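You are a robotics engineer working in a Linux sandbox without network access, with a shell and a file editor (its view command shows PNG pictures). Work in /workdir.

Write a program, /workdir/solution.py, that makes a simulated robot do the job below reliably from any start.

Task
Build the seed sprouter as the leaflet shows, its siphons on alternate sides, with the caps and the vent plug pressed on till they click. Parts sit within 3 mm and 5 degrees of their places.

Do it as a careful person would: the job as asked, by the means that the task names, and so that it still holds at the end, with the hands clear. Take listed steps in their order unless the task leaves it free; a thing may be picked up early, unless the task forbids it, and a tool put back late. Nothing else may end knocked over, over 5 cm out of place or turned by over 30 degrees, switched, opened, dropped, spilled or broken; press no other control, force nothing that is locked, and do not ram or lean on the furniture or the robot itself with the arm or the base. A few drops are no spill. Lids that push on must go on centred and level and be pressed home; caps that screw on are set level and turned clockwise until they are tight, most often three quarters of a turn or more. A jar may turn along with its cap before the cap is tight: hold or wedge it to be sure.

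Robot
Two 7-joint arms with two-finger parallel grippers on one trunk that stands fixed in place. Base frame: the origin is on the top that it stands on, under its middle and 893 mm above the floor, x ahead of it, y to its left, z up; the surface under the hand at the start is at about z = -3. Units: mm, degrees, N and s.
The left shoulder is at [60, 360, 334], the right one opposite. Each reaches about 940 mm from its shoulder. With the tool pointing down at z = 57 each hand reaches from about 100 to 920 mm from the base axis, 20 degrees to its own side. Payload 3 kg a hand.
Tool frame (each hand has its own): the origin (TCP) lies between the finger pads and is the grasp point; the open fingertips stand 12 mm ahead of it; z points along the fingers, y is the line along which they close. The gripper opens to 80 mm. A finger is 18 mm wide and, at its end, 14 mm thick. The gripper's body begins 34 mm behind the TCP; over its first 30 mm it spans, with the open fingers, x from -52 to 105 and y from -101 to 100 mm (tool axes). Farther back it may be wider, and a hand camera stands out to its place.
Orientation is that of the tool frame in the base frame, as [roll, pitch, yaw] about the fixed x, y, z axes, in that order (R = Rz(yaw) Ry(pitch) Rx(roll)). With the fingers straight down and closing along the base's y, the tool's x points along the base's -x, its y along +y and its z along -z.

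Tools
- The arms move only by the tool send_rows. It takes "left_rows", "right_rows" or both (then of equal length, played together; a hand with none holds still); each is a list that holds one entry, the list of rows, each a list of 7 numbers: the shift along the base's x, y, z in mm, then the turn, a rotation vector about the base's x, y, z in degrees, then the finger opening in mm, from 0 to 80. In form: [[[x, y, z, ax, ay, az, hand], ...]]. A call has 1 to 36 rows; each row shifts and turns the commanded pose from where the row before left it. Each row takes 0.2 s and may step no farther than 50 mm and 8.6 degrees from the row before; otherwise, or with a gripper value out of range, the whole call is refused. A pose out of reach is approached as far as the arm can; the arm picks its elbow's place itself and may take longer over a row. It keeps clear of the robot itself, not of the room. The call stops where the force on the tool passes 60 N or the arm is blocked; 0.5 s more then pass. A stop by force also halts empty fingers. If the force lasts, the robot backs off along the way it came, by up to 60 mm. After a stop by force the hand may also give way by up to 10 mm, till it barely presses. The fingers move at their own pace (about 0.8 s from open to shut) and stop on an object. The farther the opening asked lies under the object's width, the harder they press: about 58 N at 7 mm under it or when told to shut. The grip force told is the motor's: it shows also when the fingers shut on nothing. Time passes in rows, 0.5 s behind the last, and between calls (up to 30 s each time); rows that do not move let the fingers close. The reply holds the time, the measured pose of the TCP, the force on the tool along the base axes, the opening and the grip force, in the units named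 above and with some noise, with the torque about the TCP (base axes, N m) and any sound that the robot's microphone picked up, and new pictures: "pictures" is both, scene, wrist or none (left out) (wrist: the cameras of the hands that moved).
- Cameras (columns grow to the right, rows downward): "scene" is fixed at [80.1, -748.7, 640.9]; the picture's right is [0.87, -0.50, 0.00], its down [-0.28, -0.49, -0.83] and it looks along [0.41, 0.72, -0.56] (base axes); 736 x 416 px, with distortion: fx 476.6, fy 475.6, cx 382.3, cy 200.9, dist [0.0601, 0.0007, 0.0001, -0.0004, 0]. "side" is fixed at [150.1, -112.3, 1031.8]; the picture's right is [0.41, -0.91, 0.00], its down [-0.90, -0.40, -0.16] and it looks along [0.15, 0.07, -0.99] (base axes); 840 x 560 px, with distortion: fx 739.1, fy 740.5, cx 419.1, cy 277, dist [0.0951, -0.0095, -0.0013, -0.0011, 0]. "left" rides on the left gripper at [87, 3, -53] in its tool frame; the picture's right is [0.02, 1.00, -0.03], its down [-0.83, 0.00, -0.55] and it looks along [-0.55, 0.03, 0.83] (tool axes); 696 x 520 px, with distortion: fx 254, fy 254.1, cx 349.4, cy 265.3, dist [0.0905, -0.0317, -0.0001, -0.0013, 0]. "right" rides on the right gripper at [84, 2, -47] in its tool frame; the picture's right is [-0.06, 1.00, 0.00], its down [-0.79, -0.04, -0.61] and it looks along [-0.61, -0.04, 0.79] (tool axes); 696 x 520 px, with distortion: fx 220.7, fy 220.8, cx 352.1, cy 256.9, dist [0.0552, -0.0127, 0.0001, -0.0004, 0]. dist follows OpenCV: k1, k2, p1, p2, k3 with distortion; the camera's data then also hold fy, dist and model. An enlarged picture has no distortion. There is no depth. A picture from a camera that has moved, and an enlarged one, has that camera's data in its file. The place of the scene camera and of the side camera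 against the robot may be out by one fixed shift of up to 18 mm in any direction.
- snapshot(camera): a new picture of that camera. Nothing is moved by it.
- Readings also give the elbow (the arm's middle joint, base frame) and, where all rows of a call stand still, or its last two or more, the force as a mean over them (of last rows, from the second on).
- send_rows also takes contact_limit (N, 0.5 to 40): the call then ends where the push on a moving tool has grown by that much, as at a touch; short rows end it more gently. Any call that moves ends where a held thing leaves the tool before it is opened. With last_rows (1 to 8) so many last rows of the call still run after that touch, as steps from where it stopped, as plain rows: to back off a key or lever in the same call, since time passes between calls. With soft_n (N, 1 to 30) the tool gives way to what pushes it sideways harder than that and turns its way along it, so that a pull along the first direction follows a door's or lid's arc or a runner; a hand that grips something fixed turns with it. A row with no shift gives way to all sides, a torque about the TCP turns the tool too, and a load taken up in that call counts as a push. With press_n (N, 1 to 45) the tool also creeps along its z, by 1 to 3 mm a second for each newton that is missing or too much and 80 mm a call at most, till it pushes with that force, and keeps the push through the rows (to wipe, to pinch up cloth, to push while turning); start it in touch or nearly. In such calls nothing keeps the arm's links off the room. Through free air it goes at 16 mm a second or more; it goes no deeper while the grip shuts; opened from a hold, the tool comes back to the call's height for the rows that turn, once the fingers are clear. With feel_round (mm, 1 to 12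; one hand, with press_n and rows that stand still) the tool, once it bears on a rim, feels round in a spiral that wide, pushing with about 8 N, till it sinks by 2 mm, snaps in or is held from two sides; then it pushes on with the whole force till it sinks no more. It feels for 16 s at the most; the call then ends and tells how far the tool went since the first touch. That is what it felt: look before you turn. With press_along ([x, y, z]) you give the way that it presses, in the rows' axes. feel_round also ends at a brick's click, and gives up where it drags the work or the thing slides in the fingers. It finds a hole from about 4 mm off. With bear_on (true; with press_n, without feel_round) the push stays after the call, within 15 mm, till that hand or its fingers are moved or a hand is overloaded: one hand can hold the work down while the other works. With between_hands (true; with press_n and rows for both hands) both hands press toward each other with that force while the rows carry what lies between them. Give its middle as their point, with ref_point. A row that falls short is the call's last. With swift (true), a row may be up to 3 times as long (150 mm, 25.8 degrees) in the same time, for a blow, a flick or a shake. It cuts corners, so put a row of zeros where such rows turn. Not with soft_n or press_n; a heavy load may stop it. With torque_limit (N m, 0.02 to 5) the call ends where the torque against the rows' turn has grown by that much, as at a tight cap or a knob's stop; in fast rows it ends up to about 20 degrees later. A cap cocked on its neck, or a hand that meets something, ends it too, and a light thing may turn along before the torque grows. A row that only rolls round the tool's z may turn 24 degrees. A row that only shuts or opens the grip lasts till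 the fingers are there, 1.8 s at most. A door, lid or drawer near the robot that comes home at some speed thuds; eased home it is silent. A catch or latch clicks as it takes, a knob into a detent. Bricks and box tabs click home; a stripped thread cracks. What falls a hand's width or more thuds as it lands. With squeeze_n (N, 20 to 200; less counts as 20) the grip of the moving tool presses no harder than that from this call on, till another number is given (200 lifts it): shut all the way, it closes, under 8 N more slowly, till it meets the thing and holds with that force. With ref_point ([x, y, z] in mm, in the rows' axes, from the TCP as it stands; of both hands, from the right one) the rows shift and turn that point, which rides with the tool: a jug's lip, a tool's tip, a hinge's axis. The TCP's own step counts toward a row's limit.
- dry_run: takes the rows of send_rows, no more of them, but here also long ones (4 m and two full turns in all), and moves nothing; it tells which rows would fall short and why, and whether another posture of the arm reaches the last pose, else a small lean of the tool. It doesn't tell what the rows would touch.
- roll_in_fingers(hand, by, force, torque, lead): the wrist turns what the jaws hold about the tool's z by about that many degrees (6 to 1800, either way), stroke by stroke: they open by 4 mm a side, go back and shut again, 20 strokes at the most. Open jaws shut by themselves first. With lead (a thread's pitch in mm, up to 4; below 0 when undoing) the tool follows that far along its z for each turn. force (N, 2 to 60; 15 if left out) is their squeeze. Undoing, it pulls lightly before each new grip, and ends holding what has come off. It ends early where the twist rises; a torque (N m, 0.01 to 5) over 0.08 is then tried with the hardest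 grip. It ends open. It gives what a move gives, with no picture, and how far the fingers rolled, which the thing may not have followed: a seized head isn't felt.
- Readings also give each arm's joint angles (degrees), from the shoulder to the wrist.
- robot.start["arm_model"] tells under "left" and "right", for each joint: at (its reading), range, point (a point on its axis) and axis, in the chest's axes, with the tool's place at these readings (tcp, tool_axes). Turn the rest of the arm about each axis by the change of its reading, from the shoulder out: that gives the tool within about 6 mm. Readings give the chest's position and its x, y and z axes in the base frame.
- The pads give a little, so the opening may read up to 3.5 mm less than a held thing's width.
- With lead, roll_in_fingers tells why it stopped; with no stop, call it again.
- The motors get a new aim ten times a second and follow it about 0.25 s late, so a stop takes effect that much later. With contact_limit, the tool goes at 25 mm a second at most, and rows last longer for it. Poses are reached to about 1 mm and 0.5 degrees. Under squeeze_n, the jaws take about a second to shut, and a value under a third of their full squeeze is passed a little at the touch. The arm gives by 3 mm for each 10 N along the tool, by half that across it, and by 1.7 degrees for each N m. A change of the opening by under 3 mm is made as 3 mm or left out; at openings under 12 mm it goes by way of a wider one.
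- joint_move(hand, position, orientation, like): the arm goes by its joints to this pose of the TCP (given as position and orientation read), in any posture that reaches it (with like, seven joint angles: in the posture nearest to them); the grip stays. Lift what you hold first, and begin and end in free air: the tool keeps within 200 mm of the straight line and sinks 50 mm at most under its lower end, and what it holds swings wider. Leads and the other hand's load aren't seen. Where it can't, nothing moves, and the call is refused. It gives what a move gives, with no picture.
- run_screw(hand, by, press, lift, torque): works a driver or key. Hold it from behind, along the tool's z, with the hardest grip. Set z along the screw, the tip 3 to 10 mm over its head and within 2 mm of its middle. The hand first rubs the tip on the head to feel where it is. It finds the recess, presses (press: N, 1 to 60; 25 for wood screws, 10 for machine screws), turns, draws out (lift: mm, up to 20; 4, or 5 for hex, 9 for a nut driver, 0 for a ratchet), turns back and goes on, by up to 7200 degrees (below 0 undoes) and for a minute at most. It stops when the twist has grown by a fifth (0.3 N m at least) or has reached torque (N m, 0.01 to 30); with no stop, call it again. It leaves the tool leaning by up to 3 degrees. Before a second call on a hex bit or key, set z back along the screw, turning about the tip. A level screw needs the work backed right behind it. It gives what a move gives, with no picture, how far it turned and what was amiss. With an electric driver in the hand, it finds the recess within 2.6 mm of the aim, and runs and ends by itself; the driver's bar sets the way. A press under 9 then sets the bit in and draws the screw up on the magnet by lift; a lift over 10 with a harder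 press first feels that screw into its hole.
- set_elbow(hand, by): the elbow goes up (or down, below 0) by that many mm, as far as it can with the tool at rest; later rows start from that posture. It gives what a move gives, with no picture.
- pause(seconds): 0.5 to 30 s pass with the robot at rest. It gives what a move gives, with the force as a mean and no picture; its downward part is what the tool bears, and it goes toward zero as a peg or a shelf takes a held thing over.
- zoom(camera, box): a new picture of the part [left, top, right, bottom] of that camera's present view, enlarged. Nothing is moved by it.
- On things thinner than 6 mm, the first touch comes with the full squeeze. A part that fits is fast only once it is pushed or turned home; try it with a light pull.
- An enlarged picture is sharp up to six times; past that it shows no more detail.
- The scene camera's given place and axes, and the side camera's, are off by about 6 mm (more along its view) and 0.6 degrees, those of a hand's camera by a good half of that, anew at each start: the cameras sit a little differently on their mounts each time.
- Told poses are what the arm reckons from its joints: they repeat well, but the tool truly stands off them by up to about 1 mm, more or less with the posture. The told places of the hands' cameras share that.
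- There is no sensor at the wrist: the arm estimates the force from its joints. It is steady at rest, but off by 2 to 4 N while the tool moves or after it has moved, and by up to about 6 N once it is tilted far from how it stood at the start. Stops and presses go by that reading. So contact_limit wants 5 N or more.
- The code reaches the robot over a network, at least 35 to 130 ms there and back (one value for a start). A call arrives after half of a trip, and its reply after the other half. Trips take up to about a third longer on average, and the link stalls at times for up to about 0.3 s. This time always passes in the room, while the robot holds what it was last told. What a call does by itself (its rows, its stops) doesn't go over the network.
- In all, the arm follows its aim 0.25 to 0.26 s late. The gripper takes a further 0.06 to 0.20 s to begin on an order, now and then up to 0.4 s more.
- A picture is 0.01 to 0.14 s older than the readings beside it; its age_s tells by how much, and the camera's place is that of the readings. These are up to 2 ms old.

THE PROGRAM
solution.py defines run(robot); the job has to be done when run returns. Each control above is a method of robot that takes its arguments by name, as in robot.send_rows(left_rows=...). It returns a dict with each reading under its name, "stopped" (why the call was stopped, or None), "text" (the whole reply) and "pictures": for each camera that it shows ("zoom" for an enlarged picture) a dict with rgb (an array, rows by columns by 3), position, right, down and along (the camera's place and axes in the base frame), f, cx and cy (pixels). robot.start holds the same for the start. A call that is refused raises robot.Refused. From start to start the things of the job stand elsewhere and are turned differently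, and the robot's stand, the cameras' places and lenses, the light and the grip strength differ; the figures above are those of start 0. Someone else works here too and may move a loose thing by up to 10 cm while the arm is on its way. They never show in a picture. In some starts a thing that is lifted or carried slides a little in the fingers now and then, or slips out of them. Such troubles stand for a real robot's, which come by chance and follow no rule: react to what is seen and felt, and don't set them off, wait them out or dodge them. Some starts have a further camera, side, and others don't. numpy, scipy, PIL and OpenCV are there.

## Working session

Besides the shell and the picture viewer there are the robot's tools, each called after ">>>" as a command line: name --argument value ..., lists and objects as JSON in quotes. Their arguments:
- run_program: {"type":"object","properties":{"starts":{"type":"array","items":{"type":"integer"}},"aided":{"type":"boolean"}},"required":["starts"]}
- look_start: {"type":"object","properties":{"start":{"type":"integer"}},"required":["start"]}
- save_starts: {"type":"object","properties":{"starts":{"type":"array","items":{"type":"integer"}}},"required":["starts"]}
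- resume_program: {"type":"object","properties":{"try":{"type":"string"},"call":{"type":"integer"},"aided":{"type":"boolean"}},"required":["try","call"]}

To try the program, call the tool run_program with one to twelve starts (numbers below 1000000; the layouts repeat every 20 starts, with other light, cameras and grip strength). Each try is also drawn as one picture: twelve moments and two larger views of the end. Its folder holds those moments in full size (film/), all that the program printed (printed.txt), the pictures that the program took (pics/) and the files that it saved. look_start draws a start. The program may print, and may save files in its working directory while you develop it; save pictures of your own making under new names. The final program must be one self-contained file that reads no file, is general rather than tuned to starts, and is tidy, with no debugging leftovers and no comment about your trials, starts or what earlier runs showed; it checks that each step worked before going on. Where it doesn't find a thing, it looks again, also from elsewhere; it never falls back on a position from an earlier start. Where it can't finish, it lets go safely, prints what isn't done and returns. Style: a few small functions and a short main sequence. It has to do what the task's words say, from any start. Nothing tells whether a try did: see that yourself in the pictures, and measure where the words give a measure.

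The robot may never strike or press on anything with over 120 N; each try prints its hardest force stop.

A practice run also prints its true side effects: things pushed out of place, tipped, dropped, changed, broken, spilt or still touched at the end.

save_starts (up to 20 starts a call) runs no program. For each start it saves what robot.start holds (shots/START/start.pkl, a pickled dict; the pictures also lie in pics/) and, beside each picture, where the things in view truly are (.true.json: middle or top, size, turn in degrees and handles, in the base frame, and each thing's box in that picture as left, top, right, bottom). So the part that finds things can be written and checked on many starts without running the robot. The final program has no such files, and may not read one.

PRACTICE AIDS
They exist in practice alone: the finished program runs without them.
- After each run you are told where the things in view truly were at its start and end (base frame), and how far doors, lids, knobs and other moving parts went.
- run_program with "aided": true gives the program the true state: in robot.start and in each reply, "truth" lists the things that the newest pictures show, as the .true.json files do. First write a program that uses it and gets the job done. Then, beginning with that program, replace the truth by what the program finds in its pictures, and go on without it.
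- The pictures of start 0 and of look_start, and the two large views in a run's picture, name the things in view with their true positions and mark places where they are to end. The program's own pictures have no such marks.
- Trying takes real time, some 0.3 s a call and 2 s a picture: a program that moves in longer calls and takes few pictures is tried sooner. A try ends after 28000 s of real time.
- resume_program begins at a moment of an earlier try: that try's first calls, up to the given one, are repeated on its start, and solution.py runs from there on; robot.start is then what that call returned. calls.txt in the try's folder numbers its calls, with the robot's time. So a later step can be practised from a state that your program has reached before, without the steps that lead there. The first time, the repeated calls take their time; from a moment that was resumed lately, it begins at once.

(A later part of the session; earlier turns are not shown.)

View /tmp/ends.png

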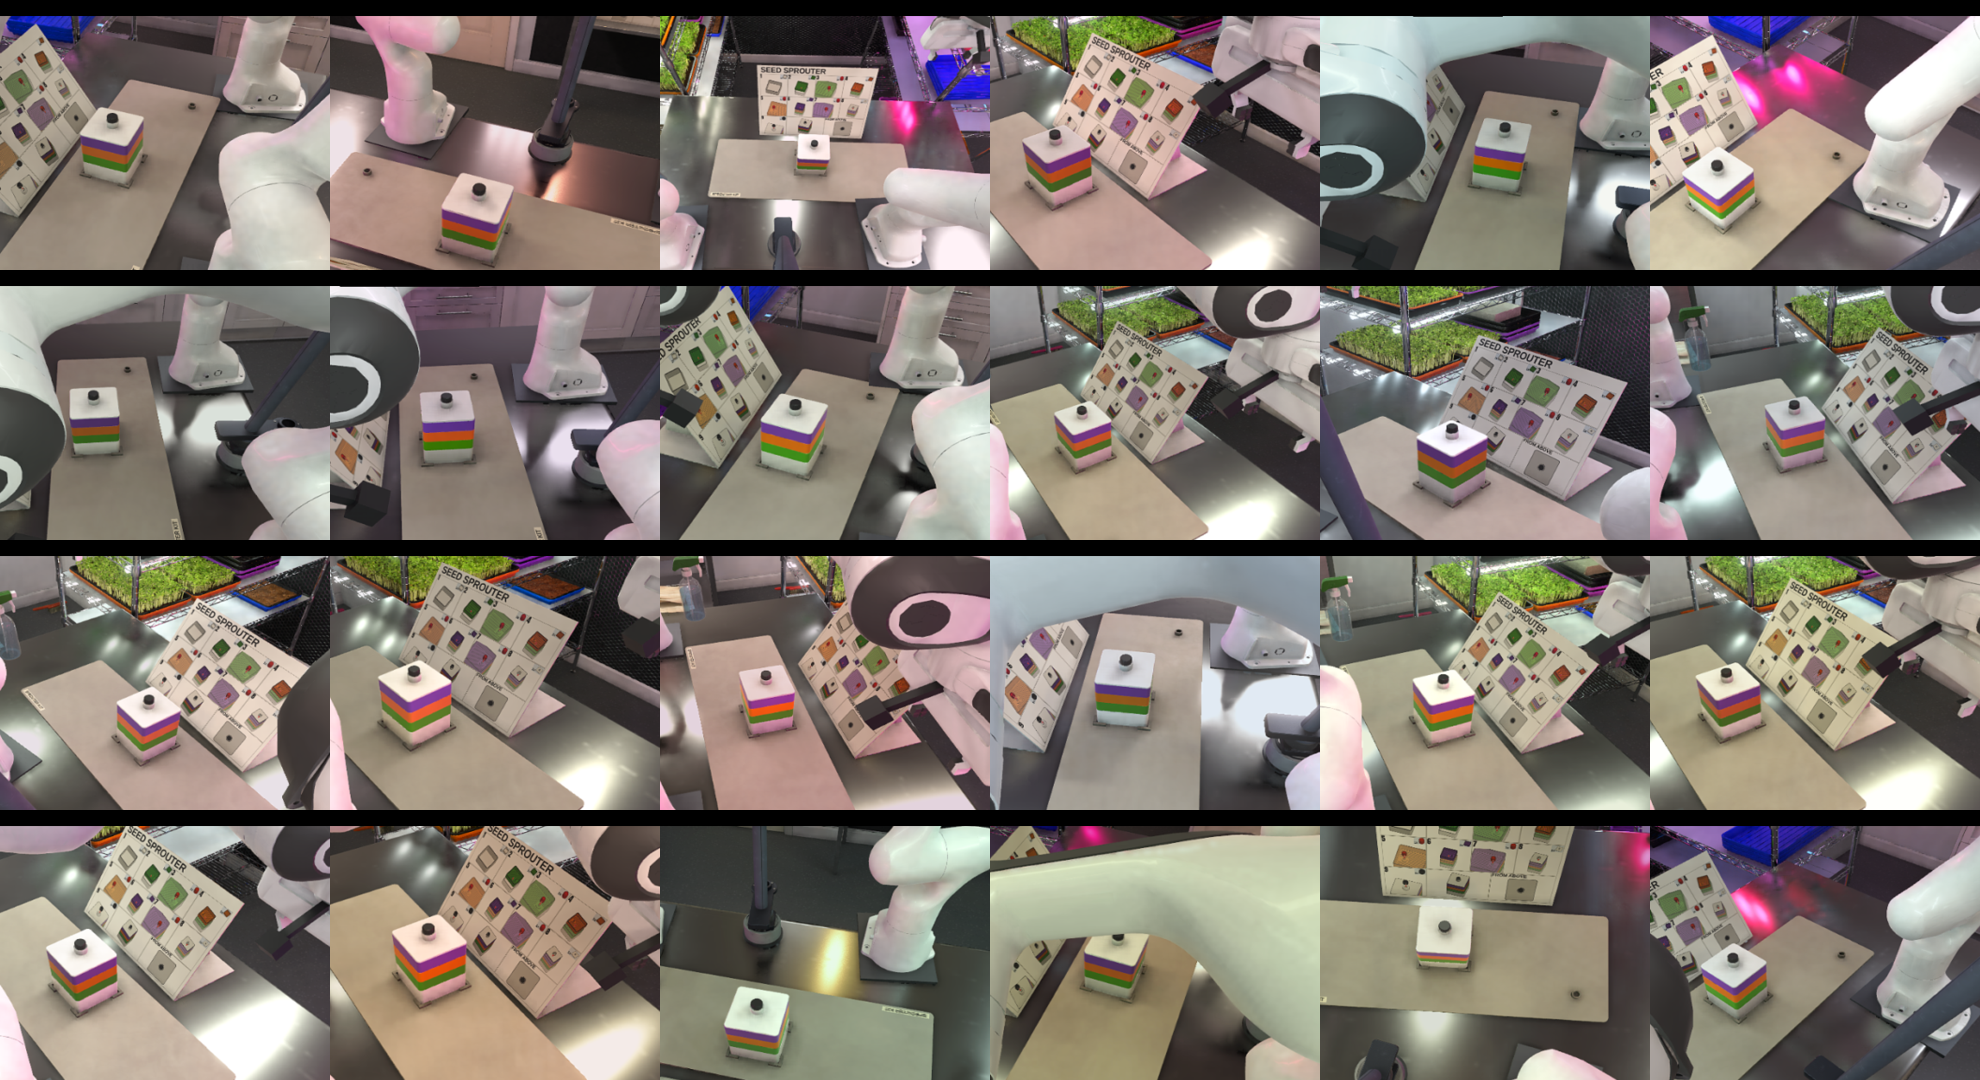

